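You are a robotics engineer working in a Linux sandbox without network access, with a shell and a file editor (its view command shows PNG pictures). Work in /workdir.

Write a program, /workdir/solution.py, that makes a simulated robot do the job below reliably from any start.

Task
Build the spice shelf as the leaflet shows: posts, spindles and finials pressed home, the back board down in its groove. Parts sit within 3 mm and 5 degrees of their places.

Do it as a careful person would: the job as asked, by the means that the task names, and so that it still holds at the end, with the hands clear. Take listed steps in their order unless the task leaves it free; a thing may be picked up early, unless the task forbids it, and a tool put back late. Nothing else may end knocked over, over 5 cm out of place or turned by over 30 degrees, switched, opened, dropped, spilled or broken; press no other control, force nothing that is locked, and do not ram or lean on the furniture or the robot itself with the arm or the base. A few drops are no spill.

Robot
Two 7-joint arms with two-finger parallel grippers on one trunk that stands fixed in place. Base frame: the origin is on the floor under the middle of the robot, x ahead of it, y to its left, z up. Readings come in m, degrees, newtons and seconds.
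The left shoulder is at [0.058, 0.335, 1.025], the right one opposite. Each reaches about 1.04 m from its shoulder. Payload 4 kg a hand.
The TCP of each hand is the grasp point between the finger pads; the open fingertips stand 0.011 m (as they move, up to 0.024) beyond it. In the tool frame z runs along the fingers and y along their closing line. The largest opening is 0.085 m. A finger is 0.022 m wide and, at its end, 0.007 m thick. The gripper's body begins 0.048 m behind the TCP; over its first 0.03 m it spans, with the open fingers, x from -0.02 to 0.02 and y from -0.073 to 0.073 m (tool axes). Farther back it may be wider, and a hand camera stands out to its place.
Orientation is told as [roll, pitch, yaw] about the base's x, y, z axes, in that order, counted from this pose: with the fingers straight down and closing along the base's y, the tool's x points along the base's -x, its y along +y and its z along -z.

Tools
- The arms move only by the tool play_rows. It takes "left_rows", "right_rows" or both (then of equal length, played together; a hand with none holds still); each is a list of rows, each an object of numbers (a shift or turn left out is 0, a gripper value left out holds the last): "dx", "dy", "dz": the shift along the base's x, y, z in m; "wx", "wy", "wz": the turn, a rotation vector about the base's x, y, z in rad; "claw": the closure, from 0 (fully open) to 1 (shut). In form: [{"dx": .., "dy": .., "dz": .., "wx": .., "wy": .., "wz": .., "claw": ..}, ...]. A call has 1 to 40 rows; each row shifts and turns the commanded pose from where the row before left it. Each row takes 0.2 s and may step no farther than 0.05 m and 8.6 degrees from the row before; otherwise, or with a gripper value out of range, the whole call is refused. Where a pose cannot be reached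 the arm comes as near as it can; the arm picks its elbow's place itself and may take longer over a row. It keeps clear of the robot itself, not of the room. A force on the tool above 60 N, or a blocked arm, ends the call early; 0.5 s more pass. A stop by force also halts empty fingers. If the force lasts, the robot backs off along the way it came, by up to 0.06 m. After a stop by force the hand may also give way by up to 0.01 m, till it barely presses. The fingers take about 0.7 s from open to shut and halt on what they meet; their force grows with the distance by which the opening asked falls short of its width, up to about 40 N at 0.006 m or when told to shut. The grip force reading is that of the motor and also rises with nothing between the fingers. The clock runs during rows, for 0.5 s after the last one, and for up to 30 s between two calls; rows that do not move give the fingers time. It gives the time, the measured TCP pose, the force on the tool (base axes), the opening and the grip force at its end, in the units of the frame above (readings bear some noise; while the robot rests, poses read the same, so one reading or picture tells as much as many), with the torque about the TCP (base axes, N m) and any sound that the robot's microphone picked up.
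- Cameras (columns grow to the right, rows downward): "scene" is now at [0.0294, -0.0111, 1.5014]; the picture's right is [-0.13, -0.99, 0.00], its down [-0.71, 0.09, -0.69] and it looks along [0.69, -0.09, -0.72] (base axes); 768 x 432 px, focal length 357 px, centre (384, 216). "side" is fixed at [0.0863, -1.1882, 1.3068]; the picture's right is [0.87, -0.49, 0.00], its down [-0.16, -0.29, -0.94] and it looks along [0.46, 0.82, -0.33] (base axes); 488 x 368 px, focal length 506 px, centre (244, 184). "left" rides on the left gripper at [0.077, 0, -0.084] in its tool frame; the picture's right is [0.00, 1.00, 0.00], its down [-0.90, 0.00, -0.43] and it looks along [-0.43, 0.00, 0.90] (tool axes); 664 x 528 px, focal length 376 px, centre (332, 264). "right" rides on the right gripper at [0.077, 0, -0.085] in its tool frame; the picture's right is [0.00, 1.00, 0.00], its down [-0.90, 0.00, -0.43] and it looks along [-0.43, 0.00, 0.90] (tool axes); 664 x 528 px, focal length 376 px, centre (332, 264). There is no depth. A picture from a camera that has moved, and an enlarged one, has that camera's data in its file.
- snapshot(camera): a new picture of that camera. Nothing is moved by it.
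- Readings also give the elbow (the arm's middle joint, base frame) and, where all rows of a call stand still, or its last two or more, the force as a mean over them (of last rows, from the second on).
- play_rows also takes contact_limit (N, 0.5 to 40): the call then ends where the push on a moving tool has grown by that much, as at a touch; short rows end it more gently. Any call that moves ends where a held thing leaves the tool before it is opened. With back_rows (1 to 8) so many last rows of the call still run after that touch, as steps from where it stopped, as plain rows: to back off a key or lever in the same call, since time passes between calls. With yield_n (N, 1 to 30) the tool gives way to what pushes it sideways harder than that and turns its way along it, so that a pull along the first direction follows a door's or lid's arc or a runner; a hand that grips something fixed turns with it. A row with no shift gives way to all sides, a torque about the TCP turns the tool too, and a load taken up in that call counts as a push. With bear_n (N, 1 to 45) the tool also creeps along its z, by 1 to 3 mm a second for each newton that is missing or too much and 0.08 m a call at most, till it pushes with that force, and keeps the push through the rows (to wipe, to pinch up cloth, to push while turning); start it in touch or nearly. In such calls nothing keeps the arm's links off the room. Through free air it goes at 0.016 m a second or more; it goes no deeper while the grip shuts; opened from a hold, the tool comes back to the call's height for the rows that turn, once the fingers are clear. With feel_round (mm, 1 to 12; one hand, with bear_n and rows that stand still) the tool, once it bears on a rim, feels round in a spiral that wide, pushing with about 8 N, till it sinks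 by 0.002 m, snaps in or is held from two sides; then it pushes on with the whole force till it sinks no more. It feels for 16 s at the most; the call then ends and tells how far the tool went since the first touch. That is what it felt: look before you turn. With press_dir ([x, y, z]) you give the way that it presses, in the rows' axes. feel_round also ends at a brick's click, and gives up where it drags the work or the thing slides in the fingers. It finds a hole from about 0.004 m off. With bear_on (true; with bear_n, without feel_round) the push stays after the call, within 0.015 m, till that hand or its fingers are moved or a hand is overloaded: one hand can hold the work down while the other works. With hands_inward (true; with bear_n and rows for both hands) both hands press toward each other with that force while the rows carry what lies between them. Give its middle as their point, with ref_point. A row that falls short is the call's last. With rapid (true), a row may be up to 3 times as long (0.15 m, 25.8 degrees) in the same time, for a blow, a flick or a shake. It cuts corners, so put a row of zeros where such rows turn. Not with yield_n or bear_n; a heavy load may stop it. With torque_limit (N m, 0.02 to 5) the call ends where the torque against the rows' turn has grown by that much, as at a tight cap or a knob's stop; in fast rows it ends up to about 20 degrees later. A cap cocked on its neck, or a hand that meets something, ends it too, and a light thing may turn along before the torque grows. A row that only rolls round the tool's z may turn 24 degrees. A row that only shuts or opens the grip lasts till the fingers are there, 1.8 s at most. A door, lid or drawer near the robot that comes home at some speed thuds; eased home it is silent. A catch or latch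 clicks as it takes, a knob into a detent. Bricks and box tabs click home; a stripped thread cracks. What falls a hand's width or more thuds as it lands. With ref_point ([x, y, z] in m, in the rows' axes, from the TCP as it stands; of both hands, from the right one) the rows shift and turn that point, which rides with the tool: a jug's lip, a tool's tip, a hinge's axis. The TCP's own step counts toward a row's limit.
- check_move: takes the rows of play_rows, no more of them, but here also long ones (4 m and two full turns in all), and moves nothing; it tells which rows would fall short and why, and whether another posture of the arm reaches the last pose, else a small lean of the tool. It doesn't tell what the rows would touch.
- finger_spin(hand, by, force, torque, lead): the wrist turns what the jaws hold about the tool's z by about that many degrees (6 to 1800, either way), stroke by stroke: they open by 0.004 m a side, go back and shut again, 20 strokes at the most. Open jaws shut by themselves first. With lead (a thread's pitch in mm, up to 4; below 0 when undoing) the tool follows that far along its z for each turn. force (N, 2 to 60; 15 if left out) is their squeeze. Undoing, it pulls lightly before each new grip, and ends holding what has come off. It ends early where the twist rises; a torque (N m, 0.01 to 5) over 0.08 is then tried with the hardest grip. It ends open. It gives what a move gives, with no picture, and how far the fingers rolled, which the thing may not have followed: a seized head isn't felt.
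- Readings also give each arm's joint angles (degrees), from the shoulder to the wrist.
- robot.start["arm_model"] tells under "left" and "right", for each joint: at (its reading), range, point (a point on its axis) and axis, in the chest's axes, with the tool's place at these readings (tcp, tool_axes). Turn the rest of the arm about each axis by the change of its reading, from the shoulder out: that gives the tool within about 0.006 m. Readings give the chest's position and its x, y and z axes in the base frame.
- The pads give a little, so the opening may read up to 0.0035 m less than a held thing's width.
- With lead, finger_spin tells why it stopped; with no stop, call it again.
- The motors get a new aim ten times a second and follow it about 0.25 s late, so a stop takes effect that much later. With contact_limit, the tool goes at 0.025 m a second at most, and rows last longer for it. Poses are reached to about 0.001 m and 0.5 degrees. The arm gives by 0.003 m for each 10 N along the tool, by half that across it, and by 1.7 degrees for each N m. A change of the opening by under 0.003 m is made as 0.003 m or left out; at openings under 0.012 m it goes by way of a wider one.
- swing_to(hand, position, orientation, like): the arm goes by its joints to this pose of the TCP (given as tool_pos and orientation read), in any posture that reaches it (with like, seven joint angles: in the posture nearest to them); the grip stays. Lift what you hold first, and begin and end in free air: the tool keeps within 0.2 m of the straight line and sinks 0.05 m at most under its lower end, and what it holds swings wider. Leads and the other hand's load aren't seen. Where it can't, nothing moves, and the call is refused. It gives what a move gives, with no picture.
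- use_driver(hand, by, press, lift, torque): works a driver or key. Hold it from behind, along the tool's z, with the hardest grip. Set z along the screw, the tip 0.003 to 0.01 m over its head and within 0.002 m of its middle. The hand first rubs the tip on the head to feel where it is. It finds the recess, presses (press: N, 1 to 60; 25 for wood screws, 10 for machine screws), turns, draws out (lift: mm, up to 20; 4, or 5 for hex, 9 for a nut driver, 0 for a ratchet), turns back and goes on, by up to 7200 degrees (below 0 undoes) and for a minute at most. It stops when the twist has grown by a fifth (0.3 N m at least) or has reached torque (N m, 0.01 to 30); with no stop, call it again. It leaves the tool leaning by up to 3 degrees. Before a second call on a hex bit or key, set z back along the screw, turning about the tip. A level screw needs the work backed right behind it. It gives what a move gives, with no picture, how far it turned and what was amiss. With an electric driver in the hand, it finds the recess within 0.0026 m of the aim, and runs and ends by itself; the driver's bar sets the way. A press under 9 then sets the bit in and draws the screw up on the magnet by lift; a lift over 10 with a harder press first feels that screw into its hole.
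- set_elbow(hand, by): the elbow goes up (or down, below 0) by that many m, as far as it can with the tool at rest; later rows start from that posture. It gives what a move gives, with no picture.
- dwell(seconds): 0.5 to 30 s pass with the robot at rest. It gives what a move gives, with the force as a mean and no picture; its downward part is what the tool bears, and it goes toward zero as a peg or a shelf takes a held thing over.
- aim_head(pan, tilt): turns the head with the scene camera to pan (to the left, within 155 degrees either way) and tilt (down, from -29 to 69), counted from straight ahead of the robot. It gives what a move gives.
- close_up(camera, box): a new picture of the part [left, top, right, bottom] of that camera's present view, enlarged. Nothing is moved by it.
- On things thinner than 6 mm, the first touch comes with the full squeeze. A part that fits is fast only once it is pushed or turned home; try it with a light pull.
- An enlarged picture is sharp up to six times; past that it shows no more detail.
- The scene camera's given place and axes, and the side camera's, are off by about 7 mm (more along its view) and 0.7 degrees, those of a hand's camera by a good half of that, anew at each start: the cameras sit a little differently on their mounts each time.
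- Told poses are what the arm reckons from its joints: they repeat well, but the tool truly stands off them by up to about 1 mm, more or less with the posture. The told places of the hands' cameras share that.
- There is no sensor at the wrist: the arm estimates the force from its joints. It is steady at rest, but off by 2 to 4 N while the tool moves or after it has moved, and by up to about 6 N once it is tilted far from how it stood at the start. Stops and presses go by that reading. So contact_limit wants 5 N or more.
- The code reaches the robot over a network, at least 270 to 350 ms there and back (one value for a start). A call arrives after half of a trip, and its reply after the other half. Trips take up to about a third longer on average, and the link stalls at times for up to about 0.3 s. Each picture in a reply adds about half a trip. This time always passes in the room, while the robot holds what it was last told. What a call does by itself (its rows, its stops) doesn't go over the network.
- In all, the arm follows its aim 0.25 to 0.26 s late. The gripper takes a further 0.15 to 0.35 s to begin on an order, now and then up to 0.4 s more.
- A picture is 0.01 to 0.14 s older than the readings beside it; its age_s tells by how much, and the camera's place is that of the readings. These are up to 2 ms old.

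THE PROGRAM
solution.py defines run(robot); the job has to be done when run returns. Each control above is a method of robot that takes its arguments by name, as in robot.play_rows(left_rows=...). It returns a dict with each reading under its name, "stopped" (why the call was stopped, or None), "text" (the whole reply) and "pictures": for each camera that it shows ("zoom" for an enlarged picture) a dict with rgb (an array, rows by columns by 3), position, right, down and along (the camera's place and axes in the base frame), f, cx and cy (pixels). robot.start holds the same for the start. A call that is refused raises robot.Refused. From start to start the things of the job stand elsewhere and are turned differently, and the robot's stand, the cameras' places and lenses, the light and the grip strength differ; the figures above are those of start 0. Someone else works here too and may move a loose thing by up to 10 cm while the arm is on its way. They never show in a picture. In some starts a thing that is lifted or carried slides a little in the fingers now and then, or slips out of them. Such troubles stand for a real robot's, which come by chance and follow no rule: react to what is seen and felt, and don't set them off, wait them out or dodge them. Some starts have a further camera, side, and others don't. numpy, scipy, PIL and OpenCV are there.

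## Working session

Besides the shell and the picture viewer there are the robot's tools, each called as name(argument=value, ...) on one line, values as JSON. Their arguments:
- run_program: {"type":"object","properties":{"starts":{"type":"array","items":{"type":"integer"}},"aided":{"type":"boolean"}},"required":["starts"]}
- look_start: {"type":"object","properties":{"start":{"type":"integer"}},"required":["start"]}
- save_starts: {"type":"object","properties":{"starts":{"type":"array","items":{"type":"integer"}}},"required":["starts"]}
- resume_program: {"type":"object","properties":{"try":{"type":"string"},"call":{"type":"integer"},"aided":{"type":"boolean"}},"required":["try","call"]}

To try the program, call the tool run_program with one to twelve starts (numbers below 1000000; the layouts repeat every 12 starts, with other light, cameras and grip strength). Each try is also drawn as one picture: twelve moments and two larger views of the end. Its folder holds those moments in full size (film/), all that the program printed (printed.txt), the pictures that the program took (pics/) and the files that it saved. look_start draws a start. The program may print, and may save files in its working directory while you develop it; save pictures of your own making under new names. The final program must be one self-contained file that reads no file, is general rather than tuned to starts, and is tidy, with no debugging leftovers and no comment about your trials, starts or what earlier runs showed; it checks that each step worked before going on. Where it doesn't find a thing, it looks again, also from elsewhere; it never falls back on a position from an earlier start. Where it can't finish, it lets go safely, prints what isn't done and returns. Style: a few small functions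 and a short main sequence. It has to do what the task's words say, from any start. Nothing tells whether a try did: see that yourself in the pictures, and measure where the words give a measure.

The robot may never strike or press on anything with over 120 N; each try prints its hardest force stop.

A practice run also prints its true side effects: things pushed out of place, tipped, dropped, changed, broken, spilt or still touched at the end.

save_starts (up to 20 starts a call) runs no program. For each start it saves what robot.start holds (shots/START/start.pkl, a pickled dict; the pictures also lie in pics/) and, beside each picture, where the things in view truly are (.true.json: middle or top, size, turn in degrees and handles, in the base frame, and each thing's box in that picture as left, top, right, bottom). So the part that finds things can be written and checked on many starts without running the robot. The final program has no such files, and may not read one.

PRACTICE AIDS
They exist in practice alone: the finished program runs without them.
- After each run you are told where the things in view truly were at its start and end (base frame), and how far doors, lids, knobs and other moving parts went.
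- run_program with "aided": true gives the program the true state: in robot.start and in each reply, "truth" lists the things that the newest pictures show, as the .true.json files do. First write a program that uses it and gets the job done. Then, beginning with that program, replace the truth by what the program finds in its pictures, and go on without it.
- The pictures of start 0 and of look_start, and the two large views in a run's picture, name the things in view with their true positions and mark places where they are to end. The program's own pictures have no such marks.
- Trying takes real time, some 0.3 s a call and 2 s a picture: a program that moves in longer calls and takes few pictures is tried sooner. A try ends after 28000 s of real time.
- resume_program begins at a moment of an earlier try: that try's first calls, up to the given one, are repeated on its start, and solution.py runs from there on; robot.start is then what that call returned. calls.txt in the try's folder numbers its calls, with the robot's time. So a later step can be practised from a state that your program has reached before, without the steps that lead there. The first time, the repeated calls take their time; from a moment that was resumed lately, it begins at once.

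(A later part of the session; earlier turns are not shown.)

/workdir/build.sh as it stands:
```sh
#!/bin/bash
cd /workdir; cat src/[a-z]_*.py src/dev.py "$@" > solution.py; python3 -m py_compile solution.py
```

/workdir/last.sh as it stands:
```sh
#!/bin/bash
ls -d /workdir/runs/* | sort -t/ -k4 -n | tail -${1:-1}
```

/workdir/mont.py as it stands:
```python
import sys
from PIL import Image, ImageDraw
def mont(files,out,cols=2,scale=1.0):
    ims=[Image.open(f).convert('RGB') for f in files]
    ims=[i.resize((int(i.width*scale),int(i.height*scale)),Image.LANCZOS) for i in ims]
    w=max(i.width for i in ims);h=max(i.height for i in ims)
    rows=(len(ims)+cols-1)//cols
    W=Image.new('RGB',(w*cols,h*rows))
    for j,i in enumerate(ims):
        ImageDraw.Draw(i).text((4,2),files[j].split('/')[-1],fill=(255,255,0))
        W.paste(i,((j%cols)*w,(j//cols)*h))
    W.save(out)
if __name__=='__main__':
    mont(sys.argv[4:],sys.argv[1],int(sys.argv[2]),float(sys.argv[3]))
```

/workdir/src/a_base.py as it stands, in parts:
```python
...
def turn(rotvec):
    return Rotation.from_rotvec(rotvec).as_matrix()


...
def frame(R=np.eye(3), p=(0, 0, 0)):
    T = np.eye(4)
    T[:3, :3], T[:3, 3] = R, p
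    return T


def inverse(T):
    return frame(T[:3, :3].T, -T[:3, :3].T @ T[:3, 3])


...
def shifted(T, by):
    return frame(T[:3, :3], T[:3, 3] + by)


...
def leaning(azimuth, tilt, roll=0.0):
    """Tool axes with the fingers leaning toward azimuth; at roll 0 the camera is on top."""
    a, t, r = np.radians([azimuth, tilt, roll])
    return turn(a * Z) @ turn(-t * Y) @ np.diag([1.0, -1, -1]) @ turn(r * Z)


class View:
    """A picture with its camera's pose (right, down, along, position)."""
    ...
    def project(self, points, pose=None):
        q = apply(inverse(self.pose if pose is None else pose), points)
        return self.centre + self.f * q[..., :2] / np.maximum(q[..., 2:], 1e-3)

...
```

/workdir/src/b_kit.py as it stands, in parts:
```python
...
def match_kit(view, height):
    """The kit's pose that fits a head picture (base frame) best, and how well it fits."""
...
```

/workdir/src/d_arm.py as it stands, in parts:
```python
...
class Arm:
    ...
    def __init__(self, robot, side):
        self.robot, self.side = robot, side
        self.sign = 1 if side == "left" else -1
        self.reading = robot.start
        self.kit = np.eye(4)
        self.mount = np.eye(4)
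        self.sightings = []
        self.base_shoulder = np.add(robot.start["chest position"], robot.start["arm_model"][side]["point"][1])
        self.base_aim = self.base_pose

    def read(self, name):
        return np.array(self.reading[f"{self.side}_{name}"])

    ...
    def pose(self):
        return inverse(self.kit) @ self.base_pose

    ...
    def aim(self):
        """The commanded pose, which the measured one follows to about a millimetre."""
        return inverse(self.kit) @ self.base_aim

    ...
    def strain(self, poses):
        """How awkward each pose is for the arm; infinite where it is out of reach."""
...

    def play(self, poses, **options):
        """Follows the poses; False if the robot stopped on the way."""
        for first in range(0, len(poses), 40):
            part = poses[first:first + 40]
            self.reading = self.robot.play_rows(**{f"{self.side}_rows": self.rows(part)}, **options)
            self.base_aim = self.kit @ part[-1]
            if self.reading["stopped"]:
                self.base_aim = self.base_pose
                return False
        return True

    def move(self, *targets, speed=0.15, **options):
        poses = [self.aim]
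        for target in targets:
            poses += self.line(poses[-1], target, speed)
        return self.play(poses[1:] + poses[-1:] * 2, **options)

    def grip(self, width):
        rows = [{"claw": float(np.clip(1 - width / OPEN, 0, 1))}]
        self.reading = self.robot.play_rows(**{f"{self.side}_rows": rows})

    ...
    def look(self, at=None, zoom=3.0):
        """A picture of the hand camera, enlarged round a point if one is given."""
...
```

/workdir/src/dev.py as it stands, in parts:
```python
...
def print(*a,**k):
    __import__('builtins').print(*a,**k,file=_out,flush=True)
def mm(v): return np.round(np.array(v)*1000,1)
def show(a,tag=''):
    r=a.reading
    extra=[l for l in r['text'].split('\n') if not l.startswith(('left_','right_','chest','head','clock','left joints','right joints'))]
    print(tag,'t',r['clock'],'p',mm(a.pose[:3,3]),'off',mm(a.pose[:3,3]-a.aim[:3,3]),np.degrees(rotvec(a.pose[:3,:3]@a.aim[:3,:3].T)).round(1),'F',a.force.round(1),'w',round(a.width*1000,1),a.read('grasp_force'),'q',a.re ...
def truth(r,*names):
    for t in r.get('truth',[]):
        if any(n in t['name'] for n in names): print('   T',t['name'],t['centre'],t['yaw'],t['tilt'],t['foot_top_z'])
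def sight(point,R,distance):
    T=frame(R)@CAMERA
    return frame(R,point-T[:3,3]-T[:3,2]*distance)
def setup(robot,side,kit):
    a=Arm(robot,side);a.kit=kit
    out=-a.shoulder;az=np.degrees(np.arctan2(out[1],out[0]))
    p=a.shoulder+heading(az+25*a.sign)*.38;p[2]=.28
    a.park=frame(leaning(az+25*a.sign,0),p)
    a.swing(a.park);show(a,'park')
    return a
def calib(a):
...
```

```bash
cd /workdir; D=$(./last.sh); echo $D; grep -v '0.786\] -90.0 0' $D/log.txt | sed 's/ q \[[^]]*\]//' | cut -c1-300
```

```text
/workdir/runs/007_start0
park t 9.0 p [-272.3 -253.9  280.6] off [0. 0. 0.] [0. 0. 0.] F [ 0.   0.  -0.9] w 85.1 0.1
park t 16.6 p [-274.2  394.1  280.1] off [0. 0. 0.] [0. 0. 0.] F [ 0.6 -1.2  0.5] w 85.1 0.0
True 8 [ 0.7107 -0.1297  0.7695]
cal t 25.6 p [-61.4  77.7  92.6] off [ 0.6  0.9 -0.6] [-0.  -0.2 -0.1] F [-0.5  1.5  0.7] w 85.1 0.1
True 6 [ 0.7153 -0.1294  0.7704] [0.     0.     0.2689] [-2.9 -3.6 -1.2] [-0.0023 -0.0162  0.0603] 0.11454624943547953
cal t 31.6 p [-50.6  92.4  91.5] off [ 0.8  1.3 -1.7] [ 0.   0.3 -0.1] F [-0.7  0.9  0.6] w 85.1 0.2
True 6 [ 0.7155 -0.1296  0.7699] [0.     0.     0.2245] [-3.2 -3.9 -0.7] [-0.0276  0.0361  0.1056] 0.11047534763561617
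cal t 35.4 p [-54.4  83.8  62.9] off [ 1.   0.9 -2.8] [ 0.3  0.  -0.3] F [ 0.7 -0.   0.4] w 85.1 0.0
True 6 [ 0.7152 -0.1294  0.7708] [0.     0.     0.1695] [-2.9 -3.3 -1.7] [ 0.0199 -0.0264  0.1673] 0.13295085792982192
at t 42.5 p [-38.5 232.9  43.5] off [ 1.5  0.9 -2.5] [ 0.2  0.2 -0.1] F [1.8 0.4 0.7] w 30.0 0.0
shut t 44.3 p [-38.5 232.5  43.7] off [ 1.5  0.5 -2.3] [ 0.2  0.2 -0.1] F [ 1.4 -1.1  0.8] w 12.5 39.7
up3 t 46.1 p [-38.4 232.6  46.6] off [ 1.6  0.6 -2.4] [-0.   0.2 -0.1] F [-0.4 -3.   0.1] w 12.5 39.6
up t 48.7 p [-38.5 233.2 113.8] off [ 1.5  1.2 -2.2] [ 0.2  0.2 -0.1] F [-0.4  0.5 -0.3] w 12.5 40.2
   T turned spindle [0.675, 0.104, 0.857] -92.0 0 [0.826, 0.889]
over t 51.9 p [-36.6 121.4  63.8] off [ 1.4  1.4 -2.2] [ 0.1  0.3 -0. ] F [-0.3 -0.1  1.3] w 12.5 40.1
down 0.011 t 53.9 p [-36.7 121.5  61.3] off [ 1.3  1.5 -1.7] [ 0.1  0.3 -0. ] F [-0.  -0.3  0.9] w 12.5 40.3
down 0.008 t 55.5 p [-36.3 121.4  58.3] off [ 1.7  1.4 -1.7] [ 0.1  0.3 -0. ] F [-0.  -1.6  2.1] w 12.5 40.0
down 0.005 t 57.1 p [-36.3 121.4  58.3] off [1.7 1.4 1.3] [ 0.1  0.3 -0. ] F [-1.1 -1.1  5.7] w 12.5 39.8
down 0.002 t 58.7 p [-36.3 121.3  58.3] off [1.7 1.3 4.3] [ 0.1  0.3 -0. ] F [-2.  -0.7  9.2] w 12.5 39.7
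down 0 t 60.2 p [-35.8 120.9  58.2] off [2.2 0.9 6.2] [ 0.1  0.2 -0. ] F [-2.2 -0.6 11.4] w 12.5 39.7
down -0.002 t 61.8 p [-35.9 120.7  58.2] off [2.1 0.7 8.2] [ 0.1  0.  -0. ] F [-1.8 -0.3 13.3] w 12.5 40.1
down -0.004 t 63.4 p [-35.  120.4  58.1] off [ 3.   0.4 10.1] [ 0.  -0.1  0.1] F [-1.6 -0.5 15.4] w 12.5 39.6
down -0.006 t 65.0 p [-34.8 120.3  58.1] off [ 3.2  0.3 12.1] [-0.1 -0.3  0.1] F [-1.7 -1.  16.8] w 12.5 39.5
down -0.008 t 66.5 p [-36.4 119.2  47.4] off [ 1.6 -0.8  3.4] [-0.1  0.  -0.1] F [-1.5 -0.3  6. ] w 12.5 39.4 heard: snap
back t 68.9 p [-37.2 120.3  47.4] off [ 0.8  0.3 -4.6] [-0.1  0.3 -0.1] F [-0.3 -2.9 -2.8] w 12.5 40.5
pull t 70.3 p [-37.1 120.1  48.6] off [ 0.9  0.1 -5.4] [-0.   0.4 -0. ] F [-0.  -3.2 -4.2] w 12.5 39.6
open t 72.7 p [-36.9 120.1  47.5] off [ 1.1  0.1 -6.5] [-0.1  0.3 -0. ] F [-0.6  1.3 -0.1] w 30.0 0.2
   T turned spindle [0.677, -0.009, 0.793] -102.0 0 [0.761, 0.824]
at t 81.2 p [-38.4 279.3  43.6] off [ 1.6  1.3 -2.4] [ 0.2  0.1 -0.2] F [-0.6  0.9  1.5] w 30.0 0.0
shut t 83.3 p [-38.5 278.6  44. ] off [ 1.5  0.6 -2. ] [ 0.1  0.2 -0.3] F [-0.3 -0.1  1.9] w 12.5 39.9
up3 t 85.1 p [-38.5 278.4  47.1] off [ 1.5  0.4 -1.9] [ 0.2  0.2 -0.2] F [ 0.1 -0.8  1.5] w 12.5 39.7
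up t 87.6 p [-38.8 279.  113.7] off [ 1.2  1.  -2.3] [ 0.2  0.1 -0.2] F [-1.1  0.6  1.7] w 12.5 40.2
   T turned spindle [0.675, 0.149, 0.857] -92.0 0 [0.825, 0.888]
   T turned spindle [0.677, -0.009, 0.793] -102.0 0 [0.761, 0.824]
over t 91.5 p [-36.6  80.5  64. ] off [ 1.4  0.5 -2. ] [ 0.3 -0.1 -0.1] F [-0.1 -0.2  0.9] w 12.5 39.8
down 0.011 t 93.5 p [-36.7  80.6  61.2] off [ 1.3  0.6 -1.8] [ 0.3 -0.1 -0.1] F [ 0.1 -0.2 -0.1] w 12.5 39.7
down 0.008 t 95.0 p [-36.5  80.5  58. ] off [ 1.5  0.5 -2. ] [ 0.3 -0.1 -0.1] F [ 0.1 -0.8  0. ] w 12.5 40.1
down 0.005 t 96.6 p [-36.5  80.4  55.1] off [ 1.5  0.4 -1.9] [ 0.3 -0.1 -0.1] F [-1.   1.   0.5] w 12.5 40.0
down 0.002 t 98.2 p [-36.7  80.4  52. ] off [ 1.3  0.4 -2. ] [ 0.3 -0.1 -0.1] F [-0.5 -1.   1.7] w 12.5 39.8
down 0 t 99.8 p [-36.8  80.7  50.8] off [ 1.2  0.7 -1.2] [ 0.2 -0.1 -0.1] F [-0.8 -1.6  2.9] w 12.5 39.7
down -0.002 t 101.3 p [-36.7  80.7  50.8] off [1.3 0.7 0.8] [ 0.2 -0.1 -0. ] F [-1.3 -1.1  4.6] w 12.5 39.6
down -0.004 t 102.9 p [-36.6  80.6  50.7] off [1.4 0.6 2.7] [ 0.2 -0.1 -0. ] F [-2.3 -0.4  7. ] w 12.5 39.9
down -0.006 t 104.5 p [-36.6  80.5  50.7] off [1.4 0.5 4.7] [ 0.2 -0.1 -0. ] F [-3.3  0.2  9.5] w 12.5 39.6
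down -0.008 t 106.1 p [-36.6  80.5  50.6] off [1.4 0.5 6.6] [ 0.2 -0.1 -0. ] F [-4.4  0.9 11.9] w 12.5 39.9
back t 108.5 p [-36.6  80.5  50.8] off [ 1.4  0.5 -1.2] [ 0.2 -0.1 -0. ] F [-1.  -1.   3.9] w 12.5 40.1
open t 109.9 p [-36.6  80.9  50.4] off [ 1.4  0.9 -1.6] [ 0.2 -0.2  0. ] F [-1.6  0.1  1.3] w 30.0 0.0
   T turned spindle [0.678, -0.049, 0.794] -107.0 0 [0.762, 0.825]
   T turned spindle [0.678, -0.009, 0.793] -102.0 0 [0.761, 0.824]
at t 118.9 p [-38.6 325.   44. ] off [ 1.4  1.  -2. ] [ 0.   0.2 -0.4] F [-1.4  0.   1.4] w 30.0 0.1
shut t 121.1 p [-38.6 324.6  44.3] off [ 1.4  0.6 -1.7] [-0.   0.2 -0.3] F [-0.9 -0.7  1.7] w 12.5 39.8
up3 t 122.9 p [-38.7 324.6  47.2] off [ 1.3  0.6 -1.8] [-0.   0.2 -0.3] F [-1.9  0.1  1.4] w 12.5 40.2
up t 125.5 p [-38.5 325.  114.5] off [ 1.5  1.  -1.5] [ 0.   0.2 -0.4] F [-1.3 -0.5 -0.2] w 12.5 39.7
   T turned spindle [0.675, 0.195, 0.857] -90.0 0 [0.826, 0.889]
   T turned spindle [0.678, -0.049, 0.794] -107.0 0 [0.762, 0.825]
   T turned spindle [0.678, -0.009, 0.793] -102.0 0 [0.761, 0.824]
over t 129.9 p [-34.3  41.   64.4] off [ 1.7  1.  -1.6] [-0.1 -0.1 -0.1] F [-1.6  0.1 -1.7] w 12.5 38.8
down 0.011 t 131.9 p [-34.4  40.9  60.8] off [ 1.6  0.9 -2.2] [ 0.   0.  -0.1] F [-0.6  1.   0.9] w 12.5 40.4
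down 0.008 t 133.5 p [-34.1  40.6  58.9] off [ 1.9  0.6 -1.1] [ 0.   0.  -0.1] F [-0.8  0.8  3.2] w 12.5 39.5
down 0.005 t 135.0 p [-34.1  40.6  58.9] off [1.9 0.6 1.9] [-0.1 -0.1 -0.1] F [-1.6  1.3  5.7] w 12.5 39.8
down 0.002 t 136.6 p [-34.1  40.5  58.9] off [1.9 0.5 4.9] [-0.1 -0.1 -0.1] F [-2.9  2.2  9.1] w 12.5 39.5
down 0 t 138.2 p [-34.   40.5  58.9] off [2.  0.5 6.9] [-0.1 -0.1 -0.1] F [-3.7  2.7 11.5] w 12.5 39.6
down -0.002 t 139.8 p [-33.9  40.3  58.9] off [2.1 0.3 8.9] [-0.1 -0.1 -0.1] F [-4.5  3.3 13.7] w 12.5 39.7
down -0.004 t 141.3 p [-33.4  40.   58.8] off [ 2.6  0.  10.8] [-0.1 -0.2 -0.1] F [-4.7  3.7 15.6] w 12.5 40.1
down -0.006 t 142.9 p [-33.4  40.   58.8] off [ 2.6  0.  12.8] [-0.2 -0.3 -0.1] F [-4.6  3.3 17.3] w 12.5 39.7
down -0.008 t 144.5 p [-32.6  39.4  58.6] off [ 3.4 -0.6 14.6] [-0.3 -0.4 -0.1] F [-4.6  3.1 19.2] w 12.5 39.7
back t 146.9 p [-32.5  39.3  58.6] off [ 3.5 -0.7  6.6] [-0.3 -0.5 -0.1] F [-1.1  1.  11.2] w 12.5 39.8
open t 148.7 p [-32.7  39.5  58.4] off [ 3.3 -0.5  6.4] [-0.3 -0.5 -0.1] F [-0.5  0.2  1.3] w 30.0 0.1
   T turned spindle [0.644, -0.084, 0.768] -137.0 118 [0.746, 0.791]
   T turned spindle [0.678, -0.049, 0.794] -107.0 0 [0.762, 0.825]
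   T turned spindle [0.678, -0.01, 0.793] -102.0 0 [0.761, 0.824]
```

```bash
cd /workdir
D=$(./last.sh); python3 mont.py /tmp/a.png 6 0.46 $D/pics/*zoom.png
```

```text
(no output)
```

View /tmp/a.png

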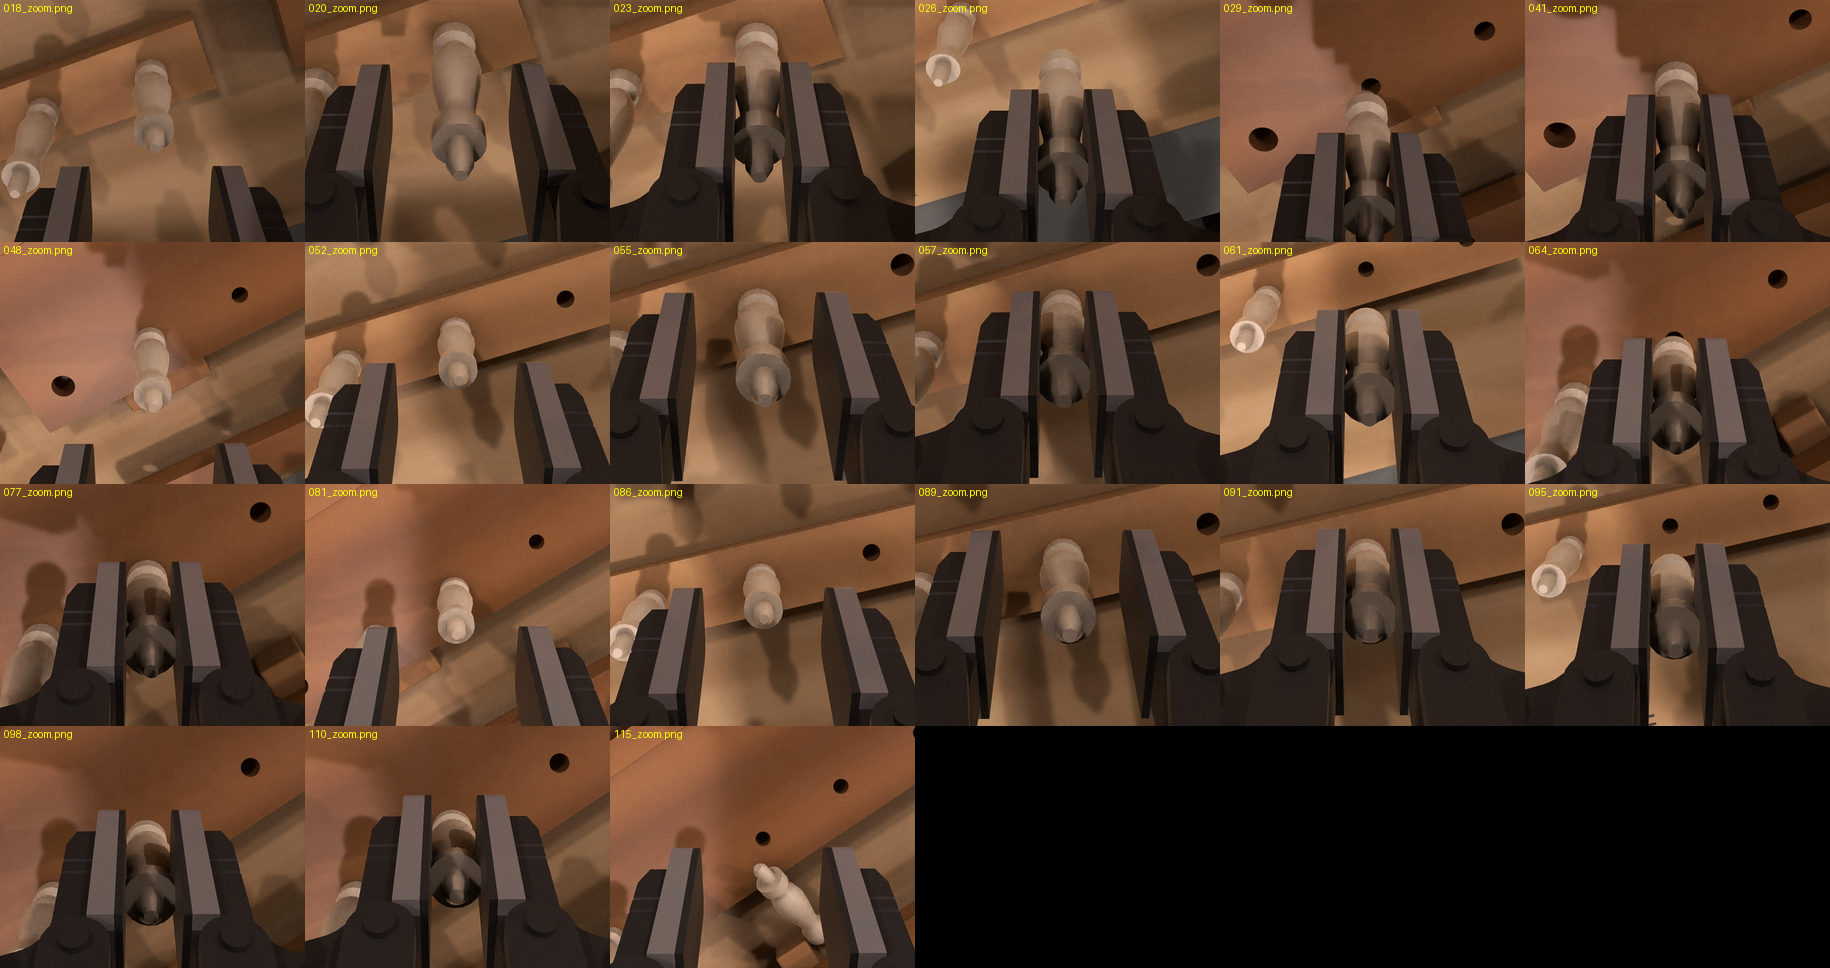

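```bash
cd /workdir; python3 - <<'EOF'
s=open('src/d_arm.py').read()
s=s.replace('''    def play(self, poses, **options):
        """Follows the poses; False if the robot stopped on the way."""''','''    def play(self, poses, loaded=False, **options):
        """Follows the poses; False if the robot stopped on the way. Unless the tool ends loaded,
        the next move is reckoned from where it came to rest."""''')
s=s.replace('''                self.base_aim = self.base_pose
                return False
        return True
''','''                break
        if self.reading["stopped"] or not loaded:
            self.base_aim = self.base_pose
        return not self.reading["stopped"]
''')
s=s.replace('"""The commanded pose, which the measured one follows to about a millimetre."""','"""Where the tool would be with no load on it."""')
open('src/d_arm.py','w').write(s)
EOF
cat > exp4.py <<'EOF'
def run(robot):
    sc,kit=match_kit(View(robot.start['pictures']['scene']),.77)
    l=setup(robot,'left',kit);a=setup(robot,'right',kit)
    calib(a)
    views=[]
    def snap(tag,P=None,k=3):
        views.append((tag,a.pose,a.look(P,k).__dict__))
    def side(P):
        for cam,k in (('side',6),):
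            r=robot.snapshot(camera=cam);v=View(r['pictures'][cam],lambda T:inverse(a.kit)@T);c=v.project(P);h=v.size/k/2*2
            robot.close_up(camera=cam,box=np.r_[c-h,c+h].tolist());truth(r,'board')
    a.move(sight(np.array([.11,-.12,0]),leaning(15,25),.23));show(a,'look');snap('block',np.array([.11,-.12,0]),4)
    lam=8;R=turn(-np.radians(lam)*Y)@leaning(90,30)
    G=frame(R,np.array([.11,-.03,.07+.008]));print(a.strain(G),np.linalg.norm(G[:3,3]-.3095*G[:3,2]-a.shoulder))
    a.grip(.03)
    a.move(shifted(G,(-.03,0,.06)),shifted(G,Z*.04));show(a,'above');snap('above');print(mm(a.pose[:3,3]-G[:3,3]))
    a.move(G,speed=.04);show(a,'at');snap('at');side(G[:3,3])
    a.grip(.013);show(a,'loose')
    for k in range(1,6):
        a.move(shifted(G,-X*.003*k),speed=.02,loaded=True);show(a,'pull %d'%k);truth(a.reading,'back')
    side(G[:3,3])
    a.move(shifted(G,-X*.008),speed=.02,loaded=True)
    a.grip(0);show(a,'shut');side(G[:3,3]);snap('shut')
    up=turn(-np.radians(lam)*Y)@Z
    for k in range(1,9):
        a.move(shifted(G,-X*.008+up*.005*k),speed=.02,loaded=True);show(a,'lift %d'%k);truth(a.reading,'back')
    side(G[:3,3]);snap('lifted');snap('lifted',np.array([.1,.16,.03]),4)
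    P=frame(leaning(90,30),np.array([.0375,-.03,.078+.018+.015]));print(a.strain(P))
    a.move(shifted(P,Z*.02),P,speed=.05);show(a,'over');side(P[:3,3]);snap('over');snap('over',np.array([.0375,.16,.01]),4);snap('over',np.array([.0375,-.16,.01]),4)
    pickle.dump((a.kit,a.mount,views),open('views.pkl','wb'))
EOF
./build.sh exp4.py
```

```text
(no output)
```

run_program(starts=[1], aided=true)

```text
start 1: the program ran to its end; ended at 83 s after 50 calls; force stops 0; side effects: spice back is still touched; picture: runs/008_start1/film.png
truly, at the start (base frame, m): gallery rail middle [0.605, -0.03, 0.77], turned -90.0 degrees; arched back board middle [0.825, -0.03, 0.796], turned -90.0 degrees; turned spindle middle [0.675, 0.34, 0.786], turned -90.0 degrees; turned spindle middle [0.675, 0.294, 0.786], turned -90.0 degrees; turned spindle middle [0.675, 0.248, 0.786], turned -90.0 degrees; turned spindle middle [0.675, 0.202, 0.786], turned -90.0 degrees; turned spindle middle [0.75, 0.317, 0.786], turned -90.0 degrees; turned spindle middle [0.75, 0.271, 0.786], turned -90.0 degrees; turned spindle middle [0.75, 0.225, 0.786], turned -90.0 degrees; corner post middle [0.788, -0.261, 0.762], turned -67.0 degrees; brass finial middle [0.58, -0.295, 0.763], turned -64.0 degrees; corner post middle [0.831, -0.405, 0.762], turned 158.0 degrees; brass finial middle [0.73, -0.253, 0.763], turned 152.0 degrees
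truly, at the end (base frame, m): gallery rail middle [0.605, -0.03, 0.77], turned -90.0 degrees; arched back board middle [0.752, -0.031, 0.829], turned -90.0 degrees; turned spindle middle [0.675, 0.34, 0.786], turned -90.0 degrees; turned spindle middle [0.675, 0.294, 0.786], turned -90.0 degrees; turned spindle middle [0.675, 0.248, 0.786], turned -90.0 degrees; turned spindle middle [0.675, 0.202, 0.786], turned -90.0 degrees; turned spindle middle [0.75, 0.317, 0.786], turned -90.0 degrees; turned spindle middle [0.75, 0.271, 0.786], turned -90.0 degrees; turned spindle middle [0.75, 0.225, 0.786], turned -90.0 degrees; corner post middle [0.782, -0.269, 0.762], turned -128.0 degrees; brass finial middle [0.58, -0.295, 0.763], turned -64.0 degrees; corner post middle [0.821, -0.406, 0.762], turned -174.0 degrees; brass finial middle [0.73, -0.253, 0.763], turned 152.0 degrees; oak shelf board middle [0.715, -0.03, 0.761], turned -90.0 degrees; shelf kit board middle [0.715, -0.03, 0.756], turned -90.0 degrees; spice shelf leaflet middle [0.999, 0.036, 0.873], turned -86.0 degrees
```

```bash
cd /workdir; D=$(./last.sh); echo $D; grep -v 'oak\|kit board' $D/log.txt | cut -c1-300; ls $D/pics/*png | xargs -n1 basename | tr '\n' ' '
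```

```text
/workdir/runs/008_start1
park t 9.0 p [-274.1  333.9  279.5] off [0. 0. 0.] [0. 0. 0.] F [-1.4  0.7  0.2] w 85.2 0.1 q [-4 10 -9 94  2 76 -1]
park t 17.2 p [-270.9 -307.3  280. ] off [0. 0. 0.] [0. 0. 0.] F [-1.5  1.4 -0.9] w 85.2 0.1 q [-8 11 -9 94  2 76 -1]
True 9 [ 0.7176 -0.0259  0.7767]
cal t 25.8 p [-55.1 -88.1  92.7] off [0. 0. 0.] [0. 0. 0.] F [0.9 1.5 0.3] w 85.2 0.0 q [ 22  44   6  78  -9  44 -67]
False 9 [ 0.7176 -0.0259  0.7767] [ 0.      0.     -0.1108] [ 0. -0. -0.] [-0.0682  0.1556  0.0079] 0.06581271039597625
cal t 31.8 p [-63.8 -73.2  92.4] off [0. 0. 0.] [0. 0. 0.] F [0.3 0.7 0.6] w 85.2 0.0 q [  4  48 -32  77  31  48  64]
False 9 [ 0.7176 -0.0259  0.7767] [ 0.      0.     -0.1108] [ 0. -0. -0.] [-0.0682  0.1556  0.0079] 0.06581271039597625
cal t 35.7 p [-57.7 -79.6  66.4] off [0. 0. 0.] [0. 0. 0.] F [0.6 0.6 1. ] w 85.2 0.1 q [ 14  46 -11  78  11  41  -2]
True 5 [ 0.714  -0.0279  0.777 ] [ 0.      0.     -0.0843] [-0.   3.8 -0.2] [-0.1431  0.1997 -0.0078] 0.1220966227118922
look t 38.6 p [  78.6 -128.1  120.5] off [0. 0. 0.] [0. 0. 0.] F [-1.3  0.2  0.7] w 85.2 0.1 q [ 9 52 -9 59  9 45 -2]
inf 0.7438571490141018
above t 44.9 p [ 98.  -30.7 124.7] off [0. 0. 0.] [0. 0. 0.] F [ 0.9  2.  -0.1] w 29.7 0.0 q [  9  79 -36   1   8  87  80] right hand out of reach, approached as far as the arm can: row 17 (row 17: joint 4 at its end (1 is at the shoulder); short by 0.013 m and 0.0 degrees)
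[-12.   -0.7  46.7]
at t 47.3 p [104.5 -30.7  91. ] off [0. 0. 0.] [0. 0. 0.] F [ 0.7 -0.3  0.3] w 29.7 0.1 q [  9  82 -36   2   8  84  82] right hand out of reach, approached as far as the arm can: row 6 (row 6: joint 4 at its end (1 is at the shoulder); short by 0.007 m and 1.0 degrees)
   T arched back board [0.825, -0.03, 0.796] -90.0 0 [0.752, 0.84]
loose t 50.2 p [104.5 -30.7  91.1] off [0.  0.  0.1] [0. 0. 0.] F [ 0.8 -0.3  0.2] w 12.9 0.0 q [  9  82 -36   2   8  84  82]
pull 1 t 52.6 p [105.  -30.4  78.3] off [-2.  -0.4  0.3] [ 0.1 -0.5 -0.3] F [ 0.3  0.9 -1.1] w 12.9 0.0 q [  8  81 -36   6   8  80  82]
   T arched back board [0.824, -0.03, 0.796] -90.0 1 [0.752, 0.84]
pull 2 t 54.1 p [102.9 -30.4  78.1] off [-1.1 -0.4  0.1] [ 0.1 -0.1  0.1] F [2.2 0.5 0.1] w 12.9 0.0 q [  9  82 -36   2   8  83  82]
   T arched back board [0.823, -0.03, 0.796] -90.0 2 [0.752, 0.84]
pull 3 t 55.6 p [ 99.8 -30.2  78.4] off [-1.2 -0.2  0.4] [0.1 0.  0.2] F [0.4 1.1 0.1] w 12.9 0.0 q [  7  80 -36   9   7  79  82]
   T arched back board [0.822, -0.03, 0.796] -90.0 5 [0.752, 0.84]
pull 4 t 57.0 p [ 97.9 -29.9  78.2] off [-0.1  0.1  0.2] [ 0.1 -0.1  0.1] F [3.  0.6 0.3] w 12.9 1.0 q [  6  79 -36  13   7  77  82]
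   T arched back board [0.821, -0.03, 0.796] -90.0 6 [0.752, 0.84]
pull 5 t 58.4 p [ 96.8 -29.9  78. ] off [1.8 0.1 0. ] [ 0.2 -0.3  0. ] F [ 7.3  2.3 -1.2] w 13.2 3.1 q [  5  78 -36  16   7  75  81]
   T arched back board [0.821, -0.03, 0.796] -90.0 7 [0.752, 0.84]
   T arched back board [0.821, -0.03, 0.796] -90.0 7 [0.752, 0.84]
shut t 62.2 p [101.1 -29.8  78.2] off [-0.9  0.2  0.2] [ 0.2  0.2 -0. ] F [-0.5  0.7  0.6] w 8.4 41.8 q [  8  81 -36   5   7  82  82]
   T arched back board [0.822, -0.03, 0.796] -90.0 6 [0.752, 0.84]
lift 1 t 65.1 p [100.7 -30.1  82.1] off [-0.6 -0.1 -0.8] [ 0.2  0.3 -0.1] F [ 0.2  0.8 -2.6] w 8.1 42.6 q [  8  81 -36   5   7  82  82]
   T arched back board [0.821, -0.03, 0.8] -90.0 6 [0.756, 0.844]
lift 2 t 66.6 p [100.5 -29.9  87.8] off [-0.1  0.1 -0.1] [ 0.   0.2 -0. ] F [-0.7  0.6 -1.9] w 8.1 41.0 q [  8  81 -35   4   7  83  82]
   T arched back board [0.821, -0.03, 0.806] -90.0 6 [0.761, 0.85]
lift 3 t 68.2 p [ 99.7 -30.1  92.8] off [-0.2 -0.1 -0. ] [0.2 0.1 0. ] F [-1.2 -0.  -2.1] w 8.1 41.4 q [  8  80 -36   5   7  83  82]
   T arched back board [0.821, -0.03, 0.811] -90.0 7 [0.766, 0.855]
lift 4 t 69.8 p [ 99.6 -29.7  97.2] off [ 0.4  0.3 -0.6] [0.1 0.  0.2] F [ 0.4 -1.  -3.3] w 8.1 41.9 q [  9  81 -36   3   7  84  82]
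   T arched back board [0.821, -0.03, 0.815] -90.0 7 [0.77, 0.86]
lift 5 t 71.4 p [ 98.2 -30.2 103.3] off [-0.3 -0.2  0.5] [0.1 0.  0.2] F [-0.8 -0.  -1.4] w 8.1 41.8 q [  9  80 -35   3   7  85  81]
   T arched back board [0.82, -0.031, 0.821] -90.0 7 [0.776, 0.866]
lift 6 t 73.0 p [ 98.2 -30.1 107.6] off [ 0.4 -0.1 -0.1] [ 0.1 -0.1  0.1] F [ 0.9  0.1 -2.5] w 8.1 41.8 q [  9  80 -35   2   6  86  81]
   T arched back board [0.82, -0.03, 0.826] -90.0 7 [0.781, 0.87]
lift 7 t 74.6 p [ 97.3 -30.  112.9] off [0.2 0.  0.2] [ 0.1 -0.1  0.1] F [ 1.4  0.4 -2.3] w 8.1 41.5 q [  9  80 -35   1   6  86  81]
   T arched back board [0.819, -0.03, 0.831] -90.0 7 [0.786, 0.876]
lift 8 t 76.2 p [ 96.7 -30.  117.9] off [0.3 0.  0.3] [ 0.1 -0.1  0.1] F [ 0.7  2.6 -1.6] w 8.1 41.8 q [  9  80 -35   1   6  86  81]
   T arched back board [0.818, -0.03, 0.836] -90.0 7 [0.791, 0.88]
   T arched back board [0.818, -0.03, 0.836] -90.0 7 [0.791, 0.88]
0.7327185979763152
over t 80.9 p [ 38.4 -30.4 111.2] off [0. 0. 0.] [0. 0. 0.] F [ 0.8  0.6 -0.1] w 8.1 41.8 q [  3  70 -36  27   5  78  75]
   T arched back board [0.752, -0.031, 0.829] -90.0 1 [0.784, 0.873]
000_left.png 000_right.png 000_scene.png 000_side.png 006_right.png 009_right.png 012_right.png 014_right.png 017_zoom.png 021_right.png 023_right.png 024_side.png 025_zoom.png 034_side.png 035_zoom.png 039_side.png 040_zoom.png 041_right.png 052_side.png 053_zoom.png 054_right.png 055_zoom.png 058_side.png 059_zoom.png 060_right.png 061_zoom.png 062_zoom.png 
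```

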